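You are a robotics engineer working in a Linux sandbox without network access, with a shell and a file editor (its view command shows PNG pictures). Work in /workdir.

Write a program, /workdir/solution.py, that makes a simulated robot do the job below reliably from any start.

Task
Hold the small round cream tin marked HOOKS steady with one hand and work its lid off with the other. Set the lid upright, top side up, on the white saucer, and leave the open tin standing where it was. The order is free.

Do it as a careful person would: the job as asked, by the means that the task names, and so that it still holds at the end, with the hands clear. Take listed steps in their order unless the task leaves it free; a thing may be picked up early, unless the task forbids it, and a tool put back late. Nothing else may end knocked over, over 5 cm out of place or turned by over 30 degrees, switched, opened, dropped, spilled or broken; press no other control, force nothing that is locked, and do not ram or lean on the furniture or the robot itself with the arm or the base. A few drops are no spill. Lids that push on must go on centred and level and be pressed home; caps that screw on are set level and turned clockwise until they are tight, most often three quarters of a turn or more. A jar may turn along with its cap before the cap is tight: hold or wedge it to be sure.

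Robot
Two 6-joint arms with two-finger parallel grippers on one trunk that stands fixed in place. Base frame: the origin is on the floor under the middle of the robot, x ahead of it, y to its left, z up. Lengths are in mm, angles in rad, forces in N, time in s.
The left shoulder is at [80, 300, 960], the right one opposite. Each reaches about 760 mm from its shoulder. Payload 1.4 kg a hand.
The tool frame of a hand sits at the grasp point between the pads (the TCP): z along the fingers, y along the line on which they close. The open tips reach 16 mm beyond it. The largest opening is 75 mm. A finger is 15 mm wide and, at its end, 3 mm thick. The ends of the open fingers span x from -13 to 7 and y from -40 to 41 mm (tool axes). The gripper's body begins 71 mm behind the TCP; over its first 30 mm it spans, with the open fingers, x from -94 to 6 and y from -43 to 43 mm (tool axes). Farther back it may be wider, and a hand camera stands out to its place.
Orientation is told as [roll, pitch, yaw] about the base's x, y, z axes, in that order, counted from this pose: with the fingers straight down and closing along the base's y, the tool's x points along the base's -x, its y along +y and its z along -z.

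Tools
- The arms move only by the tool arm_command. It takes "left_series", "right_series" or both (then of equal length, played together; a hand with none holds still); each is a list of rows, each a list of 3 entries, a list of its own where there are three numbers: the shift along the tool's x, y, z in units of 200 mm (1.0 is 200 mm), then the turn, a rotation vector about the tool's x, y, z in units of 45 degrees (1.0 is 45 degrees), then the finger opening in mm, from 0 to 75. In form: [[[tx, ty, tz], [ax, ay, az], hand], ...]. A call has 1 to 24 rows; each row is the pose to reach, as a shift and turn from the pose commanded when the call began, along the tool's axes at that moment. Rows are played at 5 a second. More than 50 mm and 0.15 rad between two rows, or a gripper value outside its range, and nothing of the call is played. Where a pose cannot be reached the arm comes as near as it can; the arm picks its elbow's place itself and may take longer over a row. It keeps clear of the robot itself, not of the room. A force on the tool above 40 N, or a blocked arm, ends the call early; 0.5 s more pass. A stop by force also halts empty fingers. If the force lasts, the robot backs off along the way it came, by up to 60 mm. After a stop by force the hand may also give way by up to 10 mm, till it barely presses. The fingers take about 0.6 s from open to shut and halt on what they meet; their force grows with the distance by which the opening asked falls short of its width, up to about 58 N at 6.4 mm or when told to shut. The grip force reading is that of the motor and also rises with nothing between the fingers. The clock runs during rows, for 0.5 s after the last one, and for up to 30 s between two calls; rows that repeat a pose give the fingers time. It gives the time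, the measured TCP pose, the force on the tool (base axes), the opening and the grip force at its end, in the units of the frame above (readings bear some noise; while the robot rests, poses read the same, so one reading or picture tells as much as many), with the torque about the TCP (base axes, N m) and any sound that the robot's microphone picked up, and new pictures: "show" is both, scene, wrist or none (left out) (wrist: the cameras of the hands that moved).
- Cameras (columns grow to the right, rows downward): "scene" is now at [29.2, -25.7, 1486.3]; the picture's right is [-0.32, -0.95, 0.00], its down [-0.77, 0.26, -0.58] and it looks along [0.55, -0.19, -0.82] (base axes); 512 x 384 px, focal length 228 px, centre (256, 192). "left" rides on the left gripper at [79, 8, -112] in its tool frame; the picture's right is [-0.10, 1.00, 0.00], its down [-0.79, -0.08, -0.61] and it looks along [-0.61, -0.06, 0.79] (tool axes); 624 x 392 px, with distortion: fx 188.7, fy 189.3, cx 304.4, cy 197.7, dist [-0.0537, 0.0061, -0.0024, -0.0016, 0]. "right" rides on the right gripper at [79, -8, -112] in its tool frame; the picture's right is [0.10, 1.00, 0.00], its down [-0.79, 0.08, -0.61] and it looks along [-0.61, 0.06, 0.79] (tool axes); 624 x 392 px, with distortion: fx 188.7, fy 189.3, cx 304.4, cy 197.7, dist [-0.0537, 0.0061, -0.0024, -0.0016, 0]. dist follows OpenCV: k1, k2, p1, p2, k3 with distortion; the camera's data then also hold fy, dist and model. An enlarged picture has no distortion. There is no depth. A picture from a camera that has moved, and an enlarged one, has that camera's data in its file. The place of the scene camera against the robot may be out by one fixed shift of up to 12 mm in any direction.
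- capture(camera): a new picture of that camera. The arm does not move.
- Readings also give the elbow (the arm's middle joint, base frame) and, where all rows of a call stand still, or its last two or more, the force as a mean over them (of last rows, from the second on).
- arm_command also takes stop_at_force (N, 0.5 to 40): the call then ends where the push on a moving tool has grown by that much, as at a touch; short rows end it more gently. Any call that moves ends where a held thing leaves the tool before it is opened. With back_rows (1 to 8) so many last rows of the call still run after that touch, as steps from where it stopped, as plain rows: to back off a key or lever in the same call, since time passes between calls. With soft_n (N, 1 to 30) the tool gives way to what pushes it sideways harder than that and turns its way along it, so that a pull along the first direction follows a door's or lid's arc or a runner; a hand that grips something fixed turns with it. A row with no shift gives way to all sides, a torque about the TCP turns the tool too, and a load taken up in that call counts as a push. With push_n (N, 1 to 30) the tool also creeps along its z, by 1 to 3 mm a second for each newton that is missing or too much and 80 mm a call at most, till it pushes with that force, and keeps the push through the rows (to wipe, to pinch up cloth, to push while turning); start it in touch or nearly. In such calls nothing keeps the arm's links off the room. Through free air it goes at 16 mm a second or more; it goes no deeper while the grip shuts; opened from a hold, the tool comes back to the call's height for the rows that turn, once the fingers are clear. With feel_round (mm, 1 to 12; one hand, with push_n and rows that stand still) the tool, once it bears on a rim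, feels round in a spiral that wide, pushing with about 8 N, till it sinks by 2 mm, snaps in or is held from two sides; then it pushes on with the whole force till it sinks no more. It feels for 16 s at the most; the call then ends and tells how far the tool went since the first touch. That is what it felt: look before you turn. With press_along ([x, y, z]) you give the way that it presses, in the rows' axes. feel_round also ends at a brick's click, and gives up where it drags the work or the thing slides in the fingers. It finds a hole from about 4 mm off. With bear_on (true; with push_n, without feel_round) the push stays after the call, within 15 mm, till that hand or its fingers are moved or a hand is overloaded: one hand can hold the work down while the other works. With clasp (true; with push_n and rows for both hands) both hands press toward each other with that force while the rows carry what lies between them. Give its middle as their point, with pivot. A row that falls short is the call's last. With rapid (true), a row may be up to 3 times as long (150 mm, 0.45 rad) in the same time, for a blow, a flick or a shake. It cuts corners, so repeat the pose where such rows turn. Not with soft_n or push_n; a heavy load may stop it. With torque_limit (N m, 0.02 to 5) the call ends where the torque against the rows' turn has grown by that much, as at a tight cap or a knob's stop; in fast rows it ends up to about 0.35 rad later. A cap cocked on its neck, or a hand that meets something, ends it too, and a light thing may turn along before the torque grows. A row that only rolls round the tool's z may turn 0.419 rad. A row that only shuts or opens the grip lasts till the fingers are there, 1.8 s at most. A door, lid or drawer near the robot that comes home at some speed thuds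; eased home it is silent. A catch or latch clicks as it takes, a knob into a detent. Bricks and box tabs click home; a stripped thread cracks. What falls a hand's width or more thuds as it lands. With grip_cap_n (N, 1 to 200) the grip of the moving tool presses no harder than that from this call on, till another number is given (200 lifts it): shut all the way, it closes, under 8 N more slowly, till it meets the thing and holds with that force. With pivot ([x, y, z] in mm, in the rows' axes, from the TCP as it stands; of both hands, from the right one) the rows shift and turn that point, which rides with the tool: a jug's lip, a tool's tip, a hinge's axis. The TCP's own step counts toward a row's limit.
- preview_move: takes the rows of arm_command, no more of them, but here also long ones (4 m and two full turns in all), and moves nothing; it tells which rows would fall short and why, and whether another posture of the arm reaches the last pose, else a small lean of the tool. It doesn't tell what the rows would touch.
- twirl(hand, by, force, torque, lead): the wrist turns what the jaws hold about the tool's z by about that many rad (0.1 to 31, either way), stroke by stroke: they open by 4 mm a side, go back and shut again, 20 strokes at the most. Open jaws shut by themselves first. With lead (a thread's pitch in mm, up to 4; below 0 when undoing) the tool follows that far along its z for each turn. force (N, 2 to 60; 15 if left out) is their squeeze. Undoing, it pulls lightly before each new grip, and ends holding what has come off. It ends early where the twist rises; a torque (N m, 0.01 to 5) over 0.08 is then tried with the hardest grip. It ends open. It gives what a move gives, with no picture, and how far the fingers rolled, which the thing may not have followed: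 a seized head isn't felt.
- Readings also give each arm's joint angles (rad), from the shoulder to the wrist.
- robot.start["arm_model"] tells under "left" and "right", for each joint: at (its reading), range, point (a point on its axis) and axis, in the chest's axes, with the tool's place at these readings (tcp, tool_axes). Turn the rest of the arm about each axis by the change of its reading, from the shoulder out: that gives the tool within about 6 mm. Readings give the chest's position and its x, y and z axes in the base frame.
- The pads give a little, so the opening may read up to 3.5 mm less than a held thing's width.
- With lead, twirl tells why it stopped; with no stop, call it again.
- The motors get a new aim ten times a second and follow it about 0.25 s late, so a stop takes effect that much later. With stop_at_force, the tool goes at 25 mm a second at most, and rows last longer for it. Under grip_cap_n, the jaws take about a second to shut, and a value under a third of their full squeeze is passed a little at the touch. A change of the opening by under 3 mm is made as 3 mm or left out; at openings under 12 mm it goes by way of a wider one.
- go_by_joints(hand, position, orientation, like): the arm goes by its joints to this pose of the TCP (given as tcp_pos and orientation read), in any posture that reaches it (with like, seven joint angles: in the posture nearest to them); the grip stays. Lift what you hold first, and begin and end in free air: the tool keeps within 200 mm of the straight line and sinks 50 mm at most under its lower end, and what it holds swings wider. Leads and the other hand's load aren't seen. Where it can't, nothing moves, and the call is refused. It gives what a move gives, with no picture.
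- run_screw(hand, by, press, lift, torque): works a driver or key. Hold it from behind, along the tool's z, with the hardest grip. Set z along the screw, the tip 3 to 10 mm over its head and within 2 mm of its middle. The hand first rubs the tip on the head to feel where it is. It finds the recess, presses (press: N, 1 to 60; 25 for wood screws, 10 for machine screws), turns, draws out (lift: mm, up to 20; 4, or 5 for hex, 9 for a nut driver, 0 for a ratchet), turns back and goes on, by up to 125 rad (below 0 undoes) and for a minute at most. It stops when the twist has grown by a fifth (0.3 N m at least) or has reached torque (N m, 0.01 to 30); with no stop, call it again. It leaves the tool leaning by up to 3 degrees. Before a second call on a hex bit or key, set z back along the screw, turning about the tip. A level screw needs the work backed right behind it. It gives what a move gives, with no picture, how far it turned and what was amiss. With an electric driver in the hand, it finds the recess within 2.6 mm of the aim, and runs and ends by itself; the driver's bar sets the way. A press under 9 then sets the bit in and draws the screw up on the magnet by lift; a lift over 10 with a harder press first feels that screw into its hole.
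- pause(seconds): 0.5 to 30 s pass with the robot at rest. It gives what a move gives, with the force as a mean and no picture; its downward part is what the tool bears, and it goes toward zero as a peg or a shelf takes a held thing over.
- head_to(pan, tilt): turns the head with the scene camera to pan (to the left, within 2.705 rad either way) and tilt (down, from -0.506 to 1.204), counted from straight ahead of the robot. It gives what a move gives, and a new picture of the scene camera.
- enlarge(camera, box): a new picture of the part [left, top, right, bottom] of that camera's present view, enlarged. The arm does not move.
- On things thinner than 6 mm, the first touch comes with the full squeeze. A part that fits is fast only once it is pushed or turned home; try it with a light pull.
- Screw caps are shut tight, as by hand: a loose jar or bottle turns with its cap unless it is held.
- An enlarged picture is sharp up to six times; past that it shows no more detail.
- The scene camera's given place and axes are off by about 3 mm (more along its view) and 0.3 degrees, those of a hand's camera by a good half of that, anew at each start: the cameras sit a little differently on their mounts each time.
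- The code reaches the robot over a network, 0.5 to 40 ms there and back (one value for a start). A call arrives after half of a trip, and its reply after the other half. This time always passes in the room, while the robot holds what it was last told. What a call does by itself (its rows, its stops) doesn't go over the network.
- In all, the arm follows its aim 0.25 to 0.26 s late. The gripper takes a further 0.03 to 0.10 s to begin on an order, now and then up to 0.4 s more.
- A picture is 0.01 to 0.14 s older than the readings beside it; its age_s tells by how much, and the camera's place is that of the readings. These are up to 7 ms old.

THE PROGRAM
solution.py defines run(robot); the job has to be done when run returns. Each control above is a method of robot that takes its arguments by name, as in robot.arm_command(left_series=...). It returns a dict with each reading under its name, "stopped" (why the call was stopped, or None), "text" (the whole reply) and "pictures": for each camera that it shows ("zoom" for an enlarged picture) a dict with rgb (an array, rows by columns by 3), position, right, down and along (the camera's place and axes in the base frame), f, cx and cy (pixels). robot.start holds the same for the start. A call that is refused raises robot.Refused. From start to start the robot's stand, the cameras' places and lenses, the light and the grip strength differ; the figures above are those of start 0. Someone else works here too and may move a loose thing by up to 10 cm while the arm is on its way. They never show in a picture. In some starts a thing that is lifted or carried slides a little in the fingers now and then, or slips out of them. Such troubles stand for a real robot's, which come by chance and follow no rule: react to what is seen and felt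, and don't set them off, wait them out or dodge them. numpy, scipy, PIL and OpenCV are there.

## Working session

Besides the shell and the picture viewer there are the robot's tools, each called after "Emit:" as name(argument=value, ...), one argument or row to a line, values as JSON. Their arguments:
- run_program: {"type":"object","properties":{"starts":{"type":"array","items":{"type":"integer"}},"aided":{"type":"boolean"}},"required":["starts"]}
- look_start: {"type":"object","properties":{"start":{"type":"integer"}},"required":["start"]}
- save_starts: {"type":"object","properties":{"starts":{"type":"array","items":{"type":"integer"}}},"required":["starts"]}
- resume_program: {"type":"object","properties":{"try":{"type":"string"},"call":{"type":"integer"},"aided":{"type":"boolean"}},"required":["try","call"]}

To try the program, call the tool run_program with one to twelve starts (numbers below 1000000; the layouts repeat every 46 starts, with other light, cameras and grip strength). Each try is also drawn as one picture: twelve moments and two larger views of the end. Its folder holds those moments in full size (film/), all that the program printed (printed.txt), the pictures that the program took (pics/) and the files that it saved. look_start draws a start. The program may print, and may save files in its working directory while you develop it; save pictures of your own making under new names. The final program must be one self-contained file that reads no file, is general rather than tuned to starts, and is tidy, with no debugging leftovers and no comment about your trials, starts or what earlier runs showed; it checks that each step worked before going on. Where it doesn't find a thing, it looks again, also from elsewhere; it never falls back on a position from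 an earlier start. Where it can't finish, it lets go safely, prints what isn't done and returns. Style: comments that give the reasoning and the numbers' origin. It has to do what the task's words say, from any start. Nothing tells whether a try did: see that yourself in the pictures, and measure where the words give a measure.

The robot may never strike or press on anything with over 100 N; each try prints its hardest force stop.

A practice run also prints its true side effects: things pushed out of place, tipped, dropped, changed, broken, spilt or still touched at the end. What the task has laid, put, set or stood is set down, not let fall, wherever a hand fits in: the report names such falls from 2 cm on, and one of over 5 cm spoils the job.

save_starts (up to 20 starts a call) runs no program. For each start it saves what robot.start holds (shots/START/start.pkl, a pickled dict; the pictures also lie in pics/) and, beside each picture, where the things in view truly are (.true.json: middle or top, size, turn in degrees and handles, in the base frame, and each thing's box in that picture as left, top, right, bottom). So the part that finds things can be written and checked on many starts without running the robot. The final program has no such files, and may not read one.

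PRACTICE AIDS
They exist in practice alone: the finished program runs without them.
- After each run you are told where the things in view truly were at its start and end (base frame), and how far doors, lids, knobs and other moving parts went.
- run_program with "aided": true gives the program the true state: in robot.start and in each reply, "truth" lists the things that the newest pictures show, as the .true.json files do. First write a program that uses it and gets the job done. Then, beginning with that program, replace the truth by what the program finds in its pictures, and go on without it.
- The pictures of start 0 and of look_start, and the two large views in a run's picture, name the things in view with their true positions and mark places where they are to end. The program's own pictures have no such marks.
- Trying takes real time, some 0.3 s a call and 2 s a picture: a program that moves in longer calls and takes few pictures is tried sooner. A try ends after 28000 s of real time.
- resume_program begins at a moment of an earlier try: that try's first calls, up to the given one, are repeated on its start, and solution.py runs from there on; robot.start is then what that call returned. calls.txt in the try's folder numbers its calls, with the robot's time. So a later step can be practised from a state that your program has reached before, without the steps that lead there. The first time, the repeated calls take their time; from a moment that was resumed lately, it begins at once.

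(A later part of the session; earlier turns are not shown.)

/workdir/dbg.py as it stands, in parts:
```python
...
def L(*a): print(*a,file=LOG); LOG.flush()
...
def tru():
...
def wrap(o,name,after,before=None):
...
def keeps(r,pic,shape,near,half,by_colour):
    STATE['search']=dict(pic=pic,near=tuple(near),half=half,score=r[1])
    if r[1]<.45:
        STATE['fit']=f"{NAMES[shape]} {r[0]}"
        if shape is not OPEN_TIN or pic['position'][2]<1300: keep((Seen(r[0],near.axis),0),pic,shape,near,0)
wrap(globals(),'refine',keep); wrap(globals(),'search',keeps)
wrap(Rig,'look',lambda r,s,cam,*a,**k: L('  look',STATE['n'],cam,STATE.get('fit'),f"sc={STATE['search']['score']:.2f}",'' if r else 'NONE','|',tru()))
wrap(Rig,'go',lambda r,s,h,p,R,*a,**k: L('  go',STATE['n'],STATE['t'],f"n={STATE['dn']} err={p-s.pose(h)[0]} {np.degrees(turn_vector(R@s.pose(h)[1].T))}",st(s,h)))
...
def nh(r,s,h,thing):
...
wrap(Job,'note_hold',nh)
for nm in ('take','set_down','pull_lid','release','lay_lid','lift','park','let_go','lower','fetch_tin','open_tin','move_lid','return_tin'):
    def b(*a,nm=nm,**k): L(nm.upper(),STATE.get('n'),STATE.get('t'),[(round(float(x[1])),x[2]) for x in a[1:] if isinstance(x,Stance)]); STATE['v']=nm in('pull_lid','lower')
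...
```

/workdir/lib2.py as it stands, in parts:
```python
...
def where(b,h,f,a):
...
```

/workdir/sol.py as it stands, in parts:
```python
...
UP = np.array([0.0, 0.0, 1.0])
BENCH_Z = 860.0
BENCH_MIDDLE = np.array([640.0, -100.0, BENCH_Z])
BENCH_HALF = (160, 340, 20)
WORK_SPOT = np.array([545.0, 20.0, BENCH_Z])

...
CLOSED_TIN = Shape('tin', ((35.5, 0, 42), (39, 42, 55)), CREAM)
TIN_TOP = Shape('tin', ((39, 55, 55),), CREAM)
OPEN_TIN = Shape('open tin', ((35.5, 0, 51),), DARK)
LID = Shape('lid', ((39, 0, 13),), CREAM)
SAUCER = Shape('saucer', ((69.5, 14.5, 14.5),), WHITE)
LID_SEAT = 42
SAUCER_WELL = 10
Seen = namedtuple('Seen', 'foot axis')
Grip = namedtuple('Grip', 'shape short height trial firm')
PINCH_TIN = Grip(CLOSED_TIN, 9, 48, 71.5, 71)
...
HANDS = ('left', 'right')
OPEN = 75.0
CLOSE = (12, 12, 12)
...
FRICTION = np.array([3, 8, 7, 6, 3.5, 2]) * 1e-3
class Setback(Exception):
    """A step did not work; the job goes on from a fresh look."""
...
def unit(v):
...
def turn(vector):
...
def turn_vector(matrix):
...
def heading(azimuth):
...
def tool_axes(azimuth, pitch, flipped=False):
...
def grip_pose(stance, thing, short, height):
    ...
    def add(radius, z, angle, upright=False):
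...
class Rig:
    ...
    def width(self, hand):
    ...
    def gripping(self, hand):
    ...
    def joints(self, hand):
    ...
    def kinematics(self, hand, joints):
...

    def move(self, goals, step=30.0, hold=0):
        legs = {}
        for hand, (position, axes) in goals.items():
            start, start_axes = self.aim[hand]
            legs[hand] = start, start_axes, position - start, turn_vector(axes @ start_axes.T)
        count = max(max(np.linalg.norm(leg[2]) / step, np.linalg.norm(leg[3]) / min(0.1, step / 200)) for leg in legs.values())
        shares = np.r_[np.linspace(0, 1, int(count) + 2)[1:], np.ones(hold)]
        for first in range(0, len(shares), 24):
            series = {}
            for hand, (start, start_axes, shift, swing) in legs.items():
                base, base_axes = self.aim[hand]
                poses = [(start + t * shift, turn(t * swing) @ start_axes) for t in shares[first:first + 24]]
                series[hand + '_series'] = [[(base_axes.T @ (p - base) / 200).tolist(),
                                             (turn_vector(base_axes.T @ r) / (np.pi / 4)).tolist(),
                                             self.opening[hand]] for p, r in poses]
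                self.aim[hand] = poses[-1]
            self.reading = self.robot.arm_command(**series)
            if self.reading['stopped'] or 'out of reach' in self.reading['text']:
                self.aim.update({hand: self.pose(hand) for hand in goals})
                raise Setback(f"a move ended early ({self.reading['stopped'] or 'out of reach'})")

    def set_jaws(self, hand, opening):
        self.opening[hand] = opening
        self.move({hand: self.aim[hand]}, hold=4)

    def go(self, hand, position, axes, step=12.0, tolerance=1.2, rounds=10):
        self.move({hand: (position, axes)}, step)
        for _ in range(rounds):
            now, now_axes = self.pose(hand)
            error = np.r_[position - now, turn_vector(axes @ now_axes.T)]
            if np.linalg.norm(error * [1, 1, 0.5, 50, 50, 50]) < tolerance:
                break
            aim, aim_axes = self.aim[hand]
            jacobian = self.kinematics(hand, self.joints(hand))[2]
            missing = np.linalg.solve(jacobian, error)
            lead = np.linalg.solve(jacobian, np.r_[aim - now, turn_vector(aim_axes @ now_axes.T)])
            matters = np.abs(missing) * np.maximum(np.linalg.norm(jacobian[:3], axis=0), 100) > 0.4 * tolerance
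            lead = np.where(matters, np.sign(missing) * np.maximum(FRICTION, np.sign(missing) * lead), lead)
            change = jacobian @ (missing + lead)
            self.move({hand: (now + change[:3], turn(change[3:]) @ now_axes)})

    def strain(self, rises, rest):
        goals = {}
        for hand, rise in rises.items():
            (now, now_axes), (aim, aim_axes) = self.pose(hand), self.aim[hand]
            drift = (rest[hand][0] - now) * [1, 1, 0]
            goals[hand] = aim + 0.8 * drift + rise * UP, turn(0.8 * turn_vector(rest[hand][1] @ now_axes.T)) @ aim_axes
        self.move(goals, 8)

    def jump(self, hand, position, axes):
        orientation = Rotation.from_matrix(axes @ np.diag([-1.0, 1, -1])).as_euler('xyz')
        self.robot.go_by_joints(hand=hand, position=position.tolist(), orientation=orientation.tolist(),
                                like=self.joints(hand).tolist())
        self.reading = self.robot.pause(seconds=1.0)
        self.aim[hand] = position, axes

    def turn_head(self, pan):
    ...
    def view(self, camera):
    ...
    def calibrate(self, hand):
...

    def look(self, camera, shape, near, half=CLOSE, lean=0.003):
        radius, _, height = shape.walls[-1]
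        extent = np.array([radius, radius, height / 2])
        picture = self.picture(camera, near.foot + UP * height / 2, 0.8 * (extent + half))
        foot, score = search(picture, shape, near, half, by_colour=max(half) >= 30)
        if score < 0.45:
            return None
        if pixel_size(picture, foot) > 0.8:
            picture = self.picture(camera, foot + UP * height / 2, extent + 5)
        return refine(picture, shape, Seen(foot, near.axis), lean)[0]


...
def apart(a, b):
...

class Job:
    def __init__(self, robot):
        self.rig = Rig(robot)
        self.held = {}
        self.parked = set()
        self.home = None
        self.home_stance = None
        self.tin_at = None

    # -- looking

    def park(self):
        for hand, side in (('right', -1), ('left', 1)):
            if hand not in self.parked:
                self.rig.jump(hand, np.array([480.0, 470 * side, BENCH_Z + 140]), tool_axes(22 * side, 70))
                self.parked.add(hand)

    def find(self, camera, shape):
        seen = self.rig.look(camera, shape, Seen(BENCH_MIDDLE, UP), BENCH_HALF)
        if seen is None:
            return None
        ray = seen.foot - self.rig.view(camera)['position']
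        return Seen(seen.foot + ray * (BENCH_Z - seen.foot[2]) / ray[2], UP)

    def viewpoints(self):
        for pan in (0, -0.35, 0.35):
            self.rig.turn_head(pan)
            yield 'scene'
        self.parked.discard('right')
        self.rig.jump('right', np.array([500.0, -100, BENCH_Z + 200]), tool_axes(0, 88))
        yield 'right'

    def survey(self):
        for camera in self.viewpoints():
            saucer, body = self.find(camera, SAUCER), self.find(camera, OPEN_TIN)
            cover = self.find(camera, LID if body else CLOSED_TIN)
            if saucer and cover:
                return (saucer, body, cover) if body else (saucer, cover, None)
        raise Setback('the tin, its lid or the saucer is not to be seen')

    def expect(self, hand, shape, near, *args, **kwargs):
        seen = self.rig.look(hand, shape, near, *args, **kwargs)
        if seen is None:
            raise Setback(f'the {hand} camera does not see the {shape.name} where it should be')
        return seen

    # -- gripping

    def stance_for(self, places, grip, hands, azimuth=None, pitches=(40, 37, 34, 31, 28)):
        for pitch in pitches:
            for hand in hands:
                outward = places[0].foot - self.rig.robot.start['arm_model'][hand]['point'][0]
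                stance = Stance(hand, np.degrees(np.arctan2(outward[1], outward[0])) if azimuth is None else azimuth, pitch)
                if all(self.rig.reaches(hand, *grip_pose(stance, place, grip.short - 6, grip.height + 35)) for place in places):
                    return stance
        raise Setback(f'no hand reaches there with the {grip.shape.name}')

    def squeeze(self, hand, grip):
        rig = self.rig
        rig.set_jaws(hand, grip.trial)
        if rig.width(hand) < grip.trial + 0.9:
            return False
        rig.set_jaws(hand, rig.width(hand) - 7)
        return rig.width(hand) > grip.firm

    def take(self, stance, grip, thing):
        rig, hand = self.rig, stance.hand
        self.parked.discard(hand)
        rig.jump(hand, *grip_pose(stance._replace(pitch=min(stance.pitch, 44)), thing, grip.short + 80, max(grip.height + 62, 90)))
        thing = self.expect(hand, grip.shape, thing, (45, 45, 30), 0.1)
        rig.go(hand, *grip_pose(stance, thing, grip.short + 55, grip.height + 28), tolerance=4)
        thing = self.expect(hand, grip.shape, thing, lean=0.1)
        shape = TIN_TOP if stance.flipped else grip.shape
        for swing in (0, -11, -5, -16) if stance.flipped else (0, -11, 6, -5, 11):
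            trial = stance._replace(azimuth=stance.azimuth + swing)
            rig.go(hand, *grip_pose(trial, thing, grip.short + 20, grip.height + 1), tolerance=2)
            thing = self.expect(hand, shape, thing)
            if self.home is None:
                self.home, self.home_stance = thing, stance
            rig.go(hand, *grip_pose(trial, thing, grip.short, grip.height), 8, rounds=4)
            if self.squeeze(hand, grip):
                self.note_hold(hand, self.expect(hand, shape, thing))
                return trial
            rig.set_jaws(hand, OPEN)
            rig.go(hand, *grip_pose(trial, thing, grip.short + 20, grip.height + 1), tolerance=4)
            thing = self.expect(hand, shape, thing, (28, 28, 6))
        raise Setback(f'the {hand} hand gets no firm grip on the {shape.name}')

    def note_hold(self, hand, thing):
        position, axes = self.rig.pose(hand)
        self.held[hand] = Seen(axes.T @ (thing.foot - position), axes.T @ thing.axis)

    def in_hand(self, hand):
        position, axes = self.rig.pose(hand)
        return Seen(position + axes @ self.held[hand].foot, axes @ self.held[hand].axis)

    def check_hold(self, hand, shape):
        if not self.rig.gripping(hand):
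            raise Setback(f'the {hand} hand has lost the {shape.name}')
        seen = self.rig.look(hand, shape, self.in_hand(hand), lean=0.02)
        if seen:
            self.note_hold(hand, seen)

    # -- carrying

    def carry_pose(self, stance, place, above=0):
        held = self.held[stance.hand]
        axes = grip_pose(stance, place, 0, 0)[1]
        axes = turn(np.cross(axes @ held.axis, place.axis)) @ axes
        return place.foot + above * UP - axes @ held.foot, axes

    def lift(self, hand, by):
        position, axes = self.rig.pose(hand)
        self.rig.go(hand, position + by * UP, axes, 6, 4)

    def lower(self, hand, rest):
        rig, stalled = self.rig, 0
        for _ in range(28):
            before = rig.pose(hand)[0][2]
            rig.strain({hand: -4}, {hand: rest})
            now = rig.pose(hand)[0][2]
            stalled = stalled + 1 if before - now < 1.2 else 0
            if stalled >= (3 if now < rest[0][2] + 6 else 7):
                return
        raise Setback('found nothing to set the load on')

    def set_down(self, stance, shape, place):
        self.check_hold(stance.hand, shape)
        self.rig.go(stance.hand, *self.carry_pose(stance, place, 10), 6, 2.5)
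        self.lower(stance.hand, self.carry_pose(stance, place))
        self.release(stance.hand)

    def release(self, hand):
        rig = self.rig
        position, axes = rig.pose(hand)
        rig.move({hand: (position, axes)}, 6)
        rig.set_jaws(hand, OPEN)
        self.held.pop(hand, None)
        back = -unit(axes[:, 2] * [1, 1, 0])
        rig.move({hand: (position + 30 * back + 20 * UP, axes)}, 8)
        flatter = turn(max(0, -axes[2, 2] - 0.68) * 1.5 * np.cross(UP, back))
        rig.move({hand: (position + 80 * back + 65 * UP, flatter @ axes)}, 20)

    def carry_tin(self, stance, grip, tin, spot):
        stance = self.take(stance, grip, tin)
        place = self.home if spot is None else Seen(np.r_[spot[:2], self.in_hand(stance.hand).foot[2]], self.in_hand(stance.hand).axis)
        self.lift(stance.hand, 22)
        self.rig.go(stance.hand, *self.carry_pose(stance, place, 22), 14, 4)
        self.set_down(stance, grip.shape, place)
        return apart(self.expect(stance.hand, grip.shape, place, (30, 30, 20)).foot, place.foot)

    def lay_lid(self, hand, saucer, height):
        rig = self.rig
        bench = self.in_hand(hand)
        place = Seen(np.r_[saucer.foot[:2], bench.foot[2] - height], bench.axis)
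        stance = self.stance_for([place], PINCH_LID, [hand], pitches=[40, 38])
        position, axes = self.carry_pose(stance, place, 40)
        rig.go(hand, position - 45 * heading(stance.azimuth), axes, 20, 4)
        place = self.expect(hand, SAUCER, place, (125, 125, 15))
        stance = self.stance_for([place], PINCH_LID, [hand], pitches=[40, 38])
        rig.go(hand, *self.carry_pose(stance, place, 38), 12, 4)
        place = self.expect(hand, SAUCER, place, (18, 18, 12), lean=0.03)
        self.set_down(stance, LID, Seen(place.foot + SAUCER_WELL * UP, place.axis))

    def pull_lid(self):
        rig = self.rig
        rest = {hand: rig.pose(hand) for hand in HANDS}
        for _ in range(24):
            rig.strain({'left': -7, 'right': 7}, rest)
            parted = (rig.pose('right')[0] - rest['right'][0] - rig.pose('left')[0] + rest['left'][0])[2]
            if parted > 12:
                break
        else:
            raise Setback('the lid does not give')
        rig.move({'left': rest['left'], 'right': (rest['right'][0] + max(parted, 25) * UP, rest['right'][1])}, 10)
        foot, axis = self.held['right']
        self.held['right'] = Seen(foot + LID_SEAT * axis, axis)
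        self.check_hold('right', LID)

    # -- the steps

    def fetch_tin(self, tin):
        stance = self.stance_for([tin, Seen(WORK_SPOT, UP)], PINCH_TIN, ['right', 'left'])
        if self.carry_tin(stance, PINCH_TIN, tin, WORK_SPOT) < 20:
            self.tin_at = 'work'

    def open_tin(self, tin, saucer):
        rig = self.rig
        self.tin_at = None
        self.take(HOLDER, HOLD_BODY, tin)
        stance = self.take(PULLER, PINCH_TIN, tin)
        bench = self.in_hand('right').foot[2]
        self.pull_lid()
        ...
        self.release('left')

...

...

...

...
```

```bash
cd /workdir && cp sol.py sol_v2.py && python3 - <<'E'
s=open('sol.py').read()
def rep(a,b,cnt=1):
    global s
    assert s.count(a)==cnt,(a,s.count(a))
    s=s.replace(a,b)
rep("WORK_SPOT = np.array([545.0, 20.0, BENCH_Z])","WORK_SPOT = np.array([535.0, 20.0, BENCH_Z])")
a=s.index("Grip = namedtuple"); b=s.index("HANDS = ")
s=s[:a]+'''Grip = namedtuple('Grip', 'shape short height closings')
CARRY_TIN = Grip(CLOSED_TIN, 6.5, 46, ((71, 72.9),))
PULL_LID = Grip(CLOSED_TIN, 5, 46, ((71, 72.9), (66.5, 72.4)))
CARRY_LID = Grip(LID, 6.5, 10.5, ((71, 72.9),))
CARRY_BODY = Grip(OPEN_TIN, -5, 41, ((63, 65.5),))
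HOLD_BODY = Grip(CLOSED_TIN, -3.5, 10.5, ((63, 65.5), (59.5, 65)))
Stance = namedtuple('Stance', 'hand azimuth pitch flipped', defaults=(False,))
PULLER = Stance('right', 69, 40)
HOLDER = Stance('left', -91, 50, True)
'''+s[b:]
a=s.index("    def move(self, goals"); b=s.index("    def strain(")
s=s[:a]+'''    def move(self, goals, step=30.0, hold=0):
        legs = {}
        for hand, (position, axes) in goals.items():
            start, start_axes = self.aim[hand]
            legs[hand] = start, start_axes, position - start, turn_vector(axes @ start_axes.T)
        count = max(max(np.linalg.norm(leg[2]) / step, np.linalg.norm(leg[3]) / min(0.1, step / 200)) for leg in legs.values())
        shares = np.r_[np.linspace(0, 1, int(count) + 2)[1:], np.ones(hold)]
        for first in range(0, len(shares), 24):
            series = {}
            for hand, (start, start_axes, shift, swing) in legs.items():
                base, base_axes = self.aim[hand]
                poses = [(start + t * shift, turn(t * swing) @ start_axes) for t in shares[first:first + 24]]
                series[hand + '_series'] = [[(base_axes.T @ (p - base) / 200).tolist(),
                                             (turn_vector(base_axes.T @ r) / (np.pi / 4)).tolist(),
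                                             self.opening[hand]] for p, r in poses]
                self.aim[hand] = poses[-1]
            self.reading = self.robot.arm_command(**series)
            if self.reading['stopped'] or 'out of reach' in self.reading['text']:
                self.aim.update({hand: self.pose(hand) for hand in goals})
                raise Setback(f"a move ended early ({self.reading['stopped'] or 'out of reach'})")

    def insist(self, hand, pose, step=30.0, hold=0):
        for _ in range(3):
            try:
                return self.move({hand: pose}, step, hold)
            except Setback:
                pass

    def set_jaws(self, hand, opening):
        self.opening[hand] = opening
        self.insist(hand, self.aim[hand], hold=4)

    def nudge(self, hand, position, axes):
        (now, now_axes), (aim, aim_axes) = self.pose(hand), self.aim[hand]
        jacobian = self.kinematics(hand, self.joints(hand))[2]
        missing = np.linalg.solve(jacobian, np.r_[position - now, turn_vector(axes @ now_axes.T)])
        lead = np.linalg.solve(jacobian, np.r_[aim - now, turn_vector(aim_axes @ now_axes.T)])
        matters = np.abs(missing) * np.maximum(np.linalg.norm(jacobian[:3], axis=0), 100) > 0.5
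        stuck = matters & (np.sign(missing) * lead < 0.5 * FRICTION)
        change = jacobian @ (missing + np.where(stuck, np.sign(missing) * 0.7 * FRICTION, lead))
        self.move({hand: (now + change[:3], turn(change[3:]) @ now_axes)})

    def go(self, hand, position, axes, step=12.0, tolerance=4.0):
        self.move({hand: (position, axes)}, step)
        for _ in range(5):
            now, now_axes = self.pose(hand)
            if np.linalg.norm(np.r_[position - now, 50 * turn_vector(axes @ now_axes.T)]) < tolerance:
                break
            self.nudge(hand, position, axes)

'''+s[b:]
rep('''        self.robot.go_by_joints(hand=hand, position=position.tolist(), orientation=orientation.tolist(),
                                like=self.joints(hand).tolist())
        self.reading = self.robot.pause(seconds=1.0)
        self.aim[hand] = position, axes
''','''        stopped = self.robot.go_by_joints(hand=hand, position=position.tolist(), orientation=orientation.tolist(),
                                          like=self.joints(hand).tolist())['stopped']
        self.reading = self.robot.pause(seconds=1.0)
        self.aim[hand] = self.pose(hand) if stopped else (position, axes)
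        if stopped:
            raise Setback(f'a move ended early ({stopped})')
''')
rep('''    def look(self, camera, shape, near, half=CLOSE, lean=0.003):''','''    def look(self, camera, shape, near, half=CLOSE, lean=0.003, least=None):''')
rep('''        if score < 0.45:''','''        if score < (least or (0.45 if max(half) >= 30 else 0.37)):''')
s=s[:s.index("class Job:")]+'''class Job:
    def __init__(self, robot):
        self.rig = Rig(robot)
        self.held = {}
        self.parked = set()
        self.home = None
        self.home_stance = None
        self.tin_is_home = True
        self.todo = ['open the tin', 'set the lid on the saucer']

    # -- looking

    def park(self):
        for hand, side in (('right', -1), ('left', 1)):
            if hand not in self.parked:
                self.rig.jump(hand, np.array([480.0, 470 * side, BENCH_Z + 140]), tool_axes(22 * side, 70))
                self.parked.add(hand)

    def find(self, camera, shape):
        seen = self.rig.look(camera, shape, Seen(BENCH_MIDDLE, UP), BENCH_HALF)
        if seen is None:
            return None
        ray = seen.foot - self.rig.view(camera)['position']
        return Seen(seen.foot + ray * (BENCH_Z - seen.foot[2]) / ray[2], UP)

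    def viewpoints(self):
        for pan in (0, -0.35, 0.35):
            self.rig.turn_head(pan)
            yield 'scene'
        self.parked.discard('right')
        self.rig.jump('right', np.array([500.0, -100, BENCH_Z + 200]), tool_axes(0, 88))
        yield 'right'

    def survey(self):
        for camera in self.viewpoints():
            saucer, body = self.find(camera, SAUCER), self.find(camera, OPEN_TIN)
            cover = self.find(camera, LID if body else CLOSED_TIN)
            if saucer and cover:
                return (saucer, body, cover) if body else (saucer, cover, None)
        raise Setback('the tin, its lid or the saucer is not to be seen')

    def expect(self, hand, shape, near, *args, **kwargs):
        seen = self.rig.look(hand, shape, near, *args, **kwargs)
        if seen is None:
            raise Setback(f'the {hand} camera does not see the {shape.name} where it should be')
        return seen

    # -- gripping

    def reaches(self, stance, grip, place):
        return self.rig.reaches(stance.hand, *grip_pose(stance, place, grip.short - 4, grip.height + 30))

    def stance_for(self, places, grip, hands, azimuth=None, pitches=(40, 37, 34, 31, 28)):
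        for pitch in pitches:
            for hand in hands:
                outward = places[0].foot - self.rig.robot.start['arm_model'][hand]['point'][0]
                stance = Stance(hand, np.degrees(np.arctan2(outward[1], outward[0])) if azimuth is None else azimuth, pitch)
                if all(self.reaches(stance, grip, place) for place in places):
                    return stance
        raise Setback(f'no hand reaches there with the {grip.shape.name}')

    def squeeze(self, hand, grip):
        for opening, least_width in grip.closings:
            self.rig.set_jaws(hand, opening)
            if self.rig.width(hand) < least_width:
                return False
        return True

    def take(self, stance, grip, thing):
        rig, hand = self.rig, stance.hand
        self.parked.discard(hand)
        rig.jump(hand, *grip_pose(stance._replace(pitch=min(stance.pitch, 44)), thing, grip.short + 80, max(grip.height + 62, 90)))
        thing = self.expect(hand, grip.shape, thing, (45, 45, 30), 0.1)
        rig.go(hand, *grip_pose(stance, thing, grip.short + 55, grip.height + 28))
        thing = self.expect(hand, grip.shape, thing, lean=0.1)
        shape = TIN_TOP if stance.flipped else grip.shape
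        for swing in (0, -5, 4) if stance.flipped else (0, 11, 5, -6, 16):
            trial = stance._replace(azimuth=stance.azimuth + swing)
            if not self.reaches(trial, grip, thing):
                continue
            rig.go(hand, *grip_pose(trial, thing, grip.short + 22, grip.height + 4), tolerance=3)
            for gap in (16, 10, 6, 2.5, 0):
                if gap in (16, 6):
                    thing = self.expect(hand, shape, thing)
                if self.home is None:
                    self.home, self.home_stance = thing, stance
                rig.nudge(hand, *grip_pose(trial, thing, grip.short + gap, grip.height + gap / 6))
            if self.squeeze(hand, grip):
                thing = self.expect(hand, shape, thing)
                position, axes = rig.pose(hand)
                self.held[hand] = Seen(axes.T @ (thing.foot - position), axes.T @ thing.axis)
                return trial, thing
            rig.set_jaws(hand, OPEN)
            rig.go(hand, *grip_pose(trial, thing, grip.short + 22, grip.height + 4))
            thing = self.expect(hand, shape, thing, (28, 28, 6))
        raise Setback(f'the {hand} hand gets no firm grip on the {shape.name}')

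    # -- carrying

    def carry_to(self, stance, place, above, step):
        axes = grip_pose(stance, place, 0, 0)[1]
        pose = place.foot - axes @ self.held[stance.hand].foot, axes
        self.rig.go(stance.hand, pose[0] + above * UP, axes, step)
        if not self.rig.gripping(stance.hand):
            raise Setback(f'the load has slipped out of the {stance.hand} hand')
        return pose

    def lower(self, hand, rest):
        rig, stalled = self.rig, 0
        for _ in range(28):
            before = rig.pose(hand)[0][2]
            rig.strain({hand: -4}, {hand: rest})
            now = rig.pose(hand)[0][2]
            stalled = stalled + 1 if before - now < 1.2 else 0
            if stalled >= (3 if now < rest[0][2] + 6 else 7):
                return
        raise Setback('found nothing to set the load on')

    def set_down(self, stance, place):
        self.lower(stance.hand, self.carry_to(stance, place, 8, 6))
        self.release(stance.hand)

    def release(self, hand):
        rig = self.rig
        position, axes = rig.pose(hand)
        rig.insist(hand, (position, axes), 6)
        rig.set_jaws(hand, OPEN)
        back = -unit(axes[:, 2] * [1, 1, 0])
        rig.insist(hand, (position + 30 * back + 20 * UP, axes), 8)
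        flatter = turn(max(0, -axes[2, 2] - 0.68) * 1.5 * np.cross(UP, back))
        rig.insist(hand, (position + 80 * back + 65 * UP, flatter @ axes), 20)

    def carry_tin(self, stance, grip, tin, going_home):
        stance, tin = self.take(stance, grip, tin)
        place = self.home if going_home else Seen(np.r_[WORK_SPOT[:2], tin.foot[2]], tin.axis)
        self.tin_is_home = False
        self.carry_to(stance, tin, 16, 6)
        self.carry_to(stance, place, 16, 12)
        self.set_down(stance, place)
        tin = self.expect(stance.hand, grip.shape, place, (30, 30, 20))
        self.tin_is_home = apart(tin.foot, self.home.foot) < 10

    def lay_lid(self, hand, saucer, bench):
        place = Seen(np.r_[saucer.foot[:2], bench.foot[2]], bench.axis)
        stance = self.stance_for([place], CARRY_LID, [hand], pitches=[40, 38])
        self.carry_to(stance, place, 42, 18)
        place = self.rig.look(hand, SAUCER, place, (30, 30, 15), least=0.55) or self.expect(hand, SAUCER, place, (125, 125, 15), least=0.55)
        stance = self.stance_for([place], CARRY_LID, [hand], pitches=[40, 38])
        self.carry_to(stance, place, 38, 12)
        place = self.expect(hand, SAUCER, place, lean=0.03)
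        self.set_down(stance, Seen(place.foot + SAUCER_WELL * UP, place.axis))

    def pull_lid(self):
        rig = self.rig
        rest = {hand: rig.pose(hand) for hand in HANDS}
        for _ in range(24):
            rig.strain({'left': -7, 'right': 7}, rest)
            parted = (rig.pose('right')[0] - rest['right'][0] - rig.pose('left')[0] + rest['left'][0])[2]
            if parted > 12:
                break
        else:
            raise Setback('the lid does not give')
        rig.opening['right'] = PULL_LID.closings[0][0]
        rig.move({'left': rest['left'], 'right': (rest['right'][0] + 26 * UP, rest['right'][1])}, 10)
        if not rig.gripping('left'):
            raise Setback('the tin has slipped out of the left hand')
        foot, axis = self.held['right']
        self.held['right'] = Seen(foot + LID_SEAT * axis, axis)

    # -- the steps

    def fetch_tin(self, tin):
        stance = self.stance_for([tin, Seen(WORK_SPOT, UP)], CARRY_TIN, ['right', 'left'])
        self.carry_tin(stance, CARRY_TIN, tin, going_home=False)

    def open_tin(self, tin, saucer):
        self.take(HOLDER, HOLD_BODY, tin)
        stance, tin = self.take(PULLER, PULL_LID, tin)
        self.pull_lid()
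        self.carry_to(stance, Seen(tin.foot + 85 * heading(HOLDER.azimuth), tin.axis), LID_SEAT + 24, 16)
        self.lay_lid('right', saucer, tin)
        self.release('left')

    def move_lid(self, lid, saucer):
        stance = self.stance_for([lid, saucer], CARRY_LID, ['right', 'left'], pitches=[40])
        stance, lid = self.take(stance, CARRY_LID, lid)
        self.carry_to(stance, lid, 30, 8)
        self.lay_lid(stance.hand, saucer, lid)

    def return_tin(self, tin):
        stance = self.stance_for([self.home, tin], CARRY_BODY, [self.home_stance.hand], self.home_stance.azimuth)
        self.carry_tin(stance, CARRY_BODY, tin, going_home=True)

    def let_go(self):
        rig = self.rig
        for hand in sorted(set(HANDS) - self.parked, key=lambda h: (rig.gripping(h), h == 'left')):
            if rig.gripping(hand):
                position, axes = rig.pose(hand)
                try:
                    self.lower(hand, (position - 100 * UP, axes))
                except Setback:
                    pass
            self.release(hand)

    def next_step(self):
        self.park()
        saucer, tin, lid = self.survey()
        undone = {'open the tin': lid is None,
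                  'set the lid on the saucer': lid is None or apart(lid.foot, saucer.foot) > 25,
                  'put the tin back': self.home is not None and (not self.tin_is_home or apart(tin.foot, self.home.foot) > 45)}
        self.todo = [part for part in undone if undone[part]]
        if undone['open the tin'] and apart(tin.foot, WORK_SPOT) > 30:
            self.fetch_tin(tin)
        elif undone['open the tin']:
            self.open_tin(tin, saucer)
        elif undone['set the lid on the saucer']:
            self.move_lid(lid, saucer)
        elif undone['put the tin back']:
            self.return_tin(tin)

    def run(self):
        self.park()
        for hand in HANDS:
            self.rig.calibrate(hand)
        setbacks = 0
        for _ in range(16):
            try:
                self.next_step()
                setbacks = 0
            except (Setback, self.rig.robot.Refused) as trouble:
                print('setback:', trouble)
                self.let_go()
                setbacks += 1
            if not self.todo or setbacks == 4:
                break
        print('not done: ' + ', '.join(self.todo) if self.todo else 'done')


def run(robot):
    Job(robot).run()
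'''
open('sol.py','w').write(s)
d=open('dbg.py').read()
a=d.index("def nh("); b=d.index("for nm in (")
d=d[:a]+'''def GEO(rig,h,thing):
    p,R=rig.pose(h); t=p+R@([6,0,16] if R[2,0]>0 else [-5,0,16]); f,a=thing; u=unit(R[:,2]-a*(R[:,2]@a))
    return f's={(f-t)@u:.1f} side={(f-t)@np.cross(a,u):.1f} h={(t-f)@a:.1f} th={-np.degrees(np.arcsin(R[:,2]@a)):.1f} roll={np.degrees(np.arcsin(R[:,1]@a)):.1f} w={rig.width(h)}'
wrap(Job,'take',lambda r,s,*a: L('  held',r[0].hand,f'az={r[0].azimuth:.0f}',GEO(s.rig,r[0].hand,r[1])))
'''+d[b:]
d=d.replace("'lift',","'carry_to',")
d=d.replace("""'' if r else 'NONE','|',tru()""","""(GEO(s,cam,r) if cam!='scene' else '') if r else 'NONE','|',tru()""")
d=d.replace("if r[1]<.45:","if r[1]<.37 or (r[1]<.55 and shape is SAUCER) or (r[1]<.45 and max(half)>=30):")
open('dbg.py','w').write(d)
E
cat sol.py dbg.py > solution.py; python3 -c "import ast;ast.parse(open('solution.py').read())"
```

```text
(no output)
```

Emit:
run_program(
  starts=[1,2,3,4,5,7],
  aided=true,
)

```text
start 1: the program ran to its end; ended at 173 s after 199 calls; force stops 0; side effects: none; picture: runs/023_start1/film.png
truly, at the start (base frame, mm): tin middle [670.0, -100.0, 886.0], turned -90.0 degrees; pink-rimmed saucer middle [630.0, -300.0, 868.0], turned -90.0 degrees; tin lid middle [670.0, -100.0, 908.0], turned -90.0 degrees; marker pen middle [780.0, -410.0, 869.0], turned -82.0 degrees; contents card middle [805.0, -270.0, 860.0], turned -90.0 degrees; rabbit figurine middle [809.0, 371.0, 910.0], turned 160.0 degrees; rubber stamp middle [790.0, -120.0, 898.0], turned -90.0 degrees; wrapped bundle middle [830.0, 250.0, 888.0], turned -80.0 degrees
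truly, at the end (base frame, mm): tin middle [674.0, -95.0, 886.0], turned -94.0 degrees; tin lid middle [621.0, -295.0, 876.0], turned -166.0 degrees; pink-rimmed saucer middle [630.0, -300.0, 868.0], turned -90.0 degrees; marker pen middle [780.0, -410.0, 869.0], turned -82.0 degrees; teacup middle [811.0, 481.0, 891.0], turned 110.0 degrees; rabbit figurine middle [809.0, 371.0, 910.0], turned 160.0 degrees; teacup middle [819.0, 579.0, 891.0], turned -70.0 degrees; hardware pouch middle [850.0, -568.0, 865.0]; contents card middle [805.0, -270.0, 860.0], turned -90.0 degrees; wrapped bundle middle [830.0, 250.0, 888.0], turned -80.0 degrees; packing tape roll middle [890.0, -420.0, 884.0], turned -90.0 degrees
truly, parts that move: parcel scale tare key slides from 0 (shut) to 3 (open) mm: -0 at the start, -0 to -0 on the way, -0 at the end; label dial turns from 0 (shut) to 180 (open) degrees: 0 at the start, 0 to 0 on the way, 0 at the end; label printer switch turns from 0 (shut) to 50 (open) degrees: -0 at the start, -0 to -0 on the way, -0 at the end
regrip right CLOSED_TIN 71.8
regrip right CLOSED_TIN 72.0
pull calls 7
done

start 2: the program ran to its end; ended at 470 s after 552 calls; force stops 0; side effects: none; picture: runs/023_start2/film.png
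truly, at the start (base frame, mm): tin middle [670.0, -50.0, 886.0], turned -90.0 degrees; pink-rimmed saucer middle [630.0, -250.0, 868.0], turned -90.0 degrees; tin lid middle [670.0, -50.0, 908.0], turned -90.0 degrees; marker pen middle [780.0, -360.0, 869.0], turned -82.0 degrees; contents card middle [805.0, -220.0, 860.0], turned -90.0 degrees; rabbit figurine middle [809.0, 421.0, 910.0], turned 160.0 degrees; wrapped bundle middle [830.0, 300.0, 888.0], turned -80.0 degrees
truly, at the end (base frame, mm): tin middle [542.0, 76.0, 886.0], turned -50.0 degrees; pink-rimmed saucer middle [630.0, -250.0, 868.0], turned -90.0 degrees; rabbit figurine middle [809.0, 421.0, 910.0], turned 160.0 degrees; marker pen middle [780.0, -360.0, 869.0], turned -82.0 degrees; teacup middle [811.0, 531.0, 891.0], turned 110.0 degrees; teacup middle [819.0, 629.0, 891.0], turned -70.0 degrees; hardware pouch middle [850.0, -518.0, 865.0]; wrapped bundle middle [830.0, 300.0, 888.0], turned -80.0 degrees; contents card middle [805.0, -220.0, 860.0], turned -90.0 degrees; packing tape roll middle [890.0, -370.0, 884.0], turned -90.0 degrees
truly, parts that move: parcel scale tare key slides from 0 (shut) to 3 (open) mm: -0 at the start, -0 to -0 on the way, -0 at the end; label dial turns from 0 (shut) to 180 (open) degrees: 0 at the start, 0 to 0 on the way, 0 at the end; label printer print key slides from 0 (shut) to 3 (open) mm: -0 at the start, -0 to -0 on the way, -0 at the end
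regrip right CLOSED_TIN 72.6
regrip right CLOSED_TIN 72.4
regrip left CLOSED_TIN 65.1
regrip left CLOSED_TIN 64.9
regrip left CLOSED_TIN 64.7
setback: the left hand gets no firm grip on the tin
regrip left CLOSED_TIN 64.9
regrip left CLOSED_TIN 65.3
setback: the left hand gets no firm grip on the tin
regrip left CLOSED_TIN 64.9
regrip left CLOSED_TIN 64.9
setback: the left hand gets no firm grip on the tin
regrip right CLOSED_TIN 71.3
regrip right CLOSED_TIN 70.6
regrip left CLOSED_TIN 64.9
pull calls 8
setback: a move ended early (stopped in row 6 (right hand): the held thing left the tool; the commanded pose is now the measured one)
regrip right LID 70.4
regrip right LID 70.6
regrip right LID 71.3
regrip right LID 69.5
regrip right LID 71.7
setback: the right hand gets no firm grip on the lid
regrip right LID 70.8
regrip right LID 70.8
regrip right LID 70.8
regrip right LID 70.8
setback: the right camera does not see the lid where it should be
setback: no hand reaches there with the lid
not done: set the lid on the saucer, put the tin back

start 3: the program ran to its end; ended at 79 s after 89 calls; force stops 0; side effects: none; picture: runs/023_start3/film.png
truly, at the start (base frame, mm): tin middle [670.0, 0.0, 886.0], turned -90.0 degrees; pink-rimmed saucer middle [630.0, -200.0, 868.0], turned -90.0 degrees; marker pen middle [780.0, -310.0, 869.0], turned -82.0 degrees; tin lid middle [670.0, 0.0, 908.0], turned -90.0 degrees; contents card middle [805.0, -170.0, 860.0], turned -90.0 degrees; wrapped bundle middle [830.0, 350.0, 888.0], turned -80.0 degrees; rabbit figurine middle [809.0, 471.0, 910.0], turned 160.0 degrees
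truly, at the end (base frame, mm): tin middle [674.0, 2.0, 886.0], turned -89.0 degrees; tin lid middle [674.0, 2.0, 908.0], turned -89.0 degrees; pink-rimmed saucer middle [630.0, -200.0, 868.0], turned -90.0 degrees; rubber stamp middle [790.0, -20.0, 898.0], turned -90.0 degrees; contents card middle [805.0, -170.0, 860.0], turned -90.0 degrees; rabbit figurine middle [809.0, 471.0, 910.0], turned 160.0 degrees; ink pad middle [875.0, -30.0, 866.0], turned -90.0 degrees; teacup middle [811.0, 581.0, 891.0], turned 110.0 degrees; marker pen middle [780.0, -310.0, 869.0], turned -82.0 degrees; small parcel middle [832.0, 160.0, 905.0], turned -90.0 degrees; wrapped bundle middle [830.0, 350.0, 888.0], turned -80.0 degrees; teacup middle [819.0, 679.0, 891.0], turned -70.0 degrees; packing tape roll middle [890.0, -320.0, 884.0], turned -90.0 degrees
truly, parts that move: parcel scale tare key slides from 0 (shut) to 3 (open) mm: -0 at the start, -0 to -0 on the way, -0 at the end; label dial turns from 0 (shut) to 180 (open) degrees: 0 at the start, 0 to 0 on the way, 0 at the end; label printer print key slides from 0 (shut) to 3 (open) mm: -0 at the start, -0 to -0 on the way, -0 at the end
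regrip right CLOSED_TIN 72.2
setback: the right hand gets no firm grip on the tin
setback: the right hand gets no firm grip on the tin
setback: the right hand gets no firm grip on the tin
setback: the right hand gets no firm grip on the tin
not done: open the tin, set the lid on the saucer

start 4: the program ran to its end; ended at 171 s after 193 calls; force stops 0; side effects: none; picture: runs/023_start4/film.png
truly, at the start (base frame, mm): tin middle [670.0, -100.0, 886.0], turned -90.0 degrees; pink-rimmed saucer middle [630.0, -300.0, 868.0], turned -90.0 degrees; tin lid middle [670.0, -100.0, 908.0], turned -90.0 degrees; marker pen middle [780.0, -410.0, 869.0], turned -82.0 degrees; contents card middle [805.0, -270.0, 860.0], turned -90.0 degrees; rabbit figurine middle [809.0, 371.0, 910.0], turned 160.0 degrees; rubber stamp middle [790.0, -120.0, 898.0], turned -90.0 degrees; wrapped bundle middle [830.0, 250.0, 888.0], turned -80.0 degrees
truly, at the end (base frame, mm): tin middle [671.0, -95.0, 886.0], turned -91.0 degrees; tin lid middle [631.0, -301.0, 874.0], turned -163.0 degrees; pink-rimmed saucer middle [630.0, -300.0, 868.0], turned -90.0 degrees; marker pen middle [780.0, -410.0, 869.0], turned -82.0 degrees; teacup middle [811.0, 481.0, 891.0], turned 110.0 degrees; rabbit figurine middle [809.0, 371.0, 910.0], turned 160.0 degrees; teacup middle [819.0, 579.0, 891.0], turned -70.0 degrees; hardware pouch middle [850.0, -568.0, 865.0]; contents card middle [805.0, -270.0, 860.0], turned -90.0 degrees; wrapped bundle middle [830.0, 250.0, 888.0], turned -80.0 degrees; packing tape roll middle [890.0, -420.0, 884.0], turned -90.0 degrees
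truly, parts that move: parcel scale tare key slides from 0 (shut) to 3 (open) mm: -0 at the start, -0 to -0 on the way, -0 at the end; label dial turns from 0 (shut) to 180 (open) degrees: 0 at the start, 0 to 0 on the way, 0 at the end; label printer print key slides from 0 (shut) to 3 (open) mm: -0 at the start, -0 to -0 on the way, -0 at the end; label printer switch turns from 0 (shut) to 50 (open) degrees: -0 at the start, -0 to -0 on the way, -0 at the end
regrip right CLOSED_TIN 69.9
pull calls 9
done

start 5: the program ran to its end; ended at 144 s after 172 calls; force stops 0; side effects: none; picture: runs/023_start5/film.png
truly, at the start (base frame, mm): tin middle [670.0, -50.0, 886.0], turned -90.0 degrees; pink-rimmed saucer middle [630.0, -250.0, 868.0], turned -90.0 degrees; tin lid middle [670.0, -50.0, 908.0], turned -90.0 degrees; marker pen middle [780.0, -360.0, 869.0], turned -82.0 degrees; contents card middle [805.0, -220.0, 860.0], turned -90.0 degrees; rabbit figurine middle [809.0, 421.0, 910.0], turned 160.0 degrees; wrapped bundle middle [830.0, 300.0, 888.0], turned -80.0 degrees
truly, at the end (base frame, mm): tin middle [734.0, -12.0, 886.0], turned -98.0 degrees; pink-rimmed saucer middle [630.0, -250.0, 868.0], turned -90.0 degrees; marker pen middle [780.0, -360.0, 869.0], turned -82.0 degrees; rabbit figurine middle [809.0, 421.0, 910.0], turned 160.0 degrees; teacup middle [811.0, 531.0, 891.0], turned 110.0 degrees; teacup middle [819.0, 629.0, 891.0], turned -70.0 degrees; hardware pouch middle [850.0, -518.0, 865.0]; wrapped bundle middle [830.0, 300.0, 888.0], turned -80.0 degrees; contents card middle [805.0, -220.0, 860.0], turned -90.0 degrees; packing tape roll middle [890.0, -370.0, 884.0], turned -90.0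 degrees
truly, parts that move: parcel scale tare key slides from 0 (shut) to 3 (open) mm: -0 at the start, -0 to -0 on the way, -0 at the end; label dial turns from 0 (shut) to 180 (open) degrees: 0 at the start, 0 to 0 on the way, 0 at the end; label printer print key slides from 0 (shut) to 3 (open) mm: -0 at the start, -0 to -0 on the way, -0 at the end
regrip right CLOSED_TIN 70.5
regrip right CLOSED_TIN 71.5
regrip right CLOSED_TIN 71.5
setback: the right hand gets no firm grip on the tin
regrip right CLOSED_TIN 71.5
regrip right CLOSED_TIN 69.5
setback: the right hand gets no firm grip on the tin
regrip right CLOSED_TIN 72.0
regrip right CLOSED_TIN 71.0
setback: the right hand gets no firm grip on the tin
setback: no hand reaches there with the tin
not done: open the tin, set the lid on the saucer, put the tin back

start 7: the program ran to its end; ended at 167 s after 183 calls; force stops 0; side effects: none; picture: runs/023_start7/film.png
truly, at the start (base frame, mm): tin middle [670.0, -100.0, 886.0], turned -90.0 degrees; pink-rimmed saucer middle [630.0, -300.0, 868.0], turned -90.0 degrees; tin lid middle [670.0, -100.0, 908.0], turned -90.0 degrees; marker pen middle [780.0, -410.0, 869.0], turned -82.0 degrees; contents card middle [805.0, -270.0, 860.0], turned -90.0 degrees; rabbit figurine middle [809.0, 371.0, 910.0], turned 160.0 degrees; rubber stamp middle [790.0, -120.0, 898.0], turned -90.0 degrees; wrapped bundle middle [830.0, 250.0, 888.0], turned -80.0 degrees
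truly, at the end (base frame, mm): tin middle [673.0, -96.0, 886.0], turned -91.0 degrees; tin lid middle [634.0, -300.0, 875.0], turned -162.0 degrees; pink-rimmed saucer middle [630.0, -300.0, 868.0], turned -90.0 degrees; marker pen middle [780.0, -410.0, 869.0], turned -82.0 degrees; teacup middle [811.0, 481.0, 891.0], turned 110.0 degrees; rabbit figurine middle [809.0, 371.0, 910.0], turned 160.0 degrees; teacup middle [819.0, 579.0, 891.0], turned -70.0 degrees; contents card middle [805.0, -270.0, 860.0], turned -90.0 degrees; hardware pouch middle [850.0, -568.0, 865.0]; wrapped bundle middle [830.0, 250.0, 888.0], turned -80.0 degrees; packing tape roll middle [890.0, -420.0, 884.0], turned -90.0 degrees
truly, parts that move: parcel scale tare key slides from 0 (shut) to 3 (open) mm: -0 at the start, -0 to -0 on the way, -0 at the end; label dial turns from 0 (shut) to 180 (open) degrees: 0 at the start, 0 to 0 on the way, 0 at the end; label printer print key slides from 0 (shut) to 3 (open) mm: -0 at the start, -0 to -0 on the way, -0 at the end; label printer switch turns from 0 (shut) to 50 (open) degrees: -0 at the start, -0 to -0 on the way, -0 at the end
regrip right CLOSED_TIN 70.0
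pull calls 7
done
```

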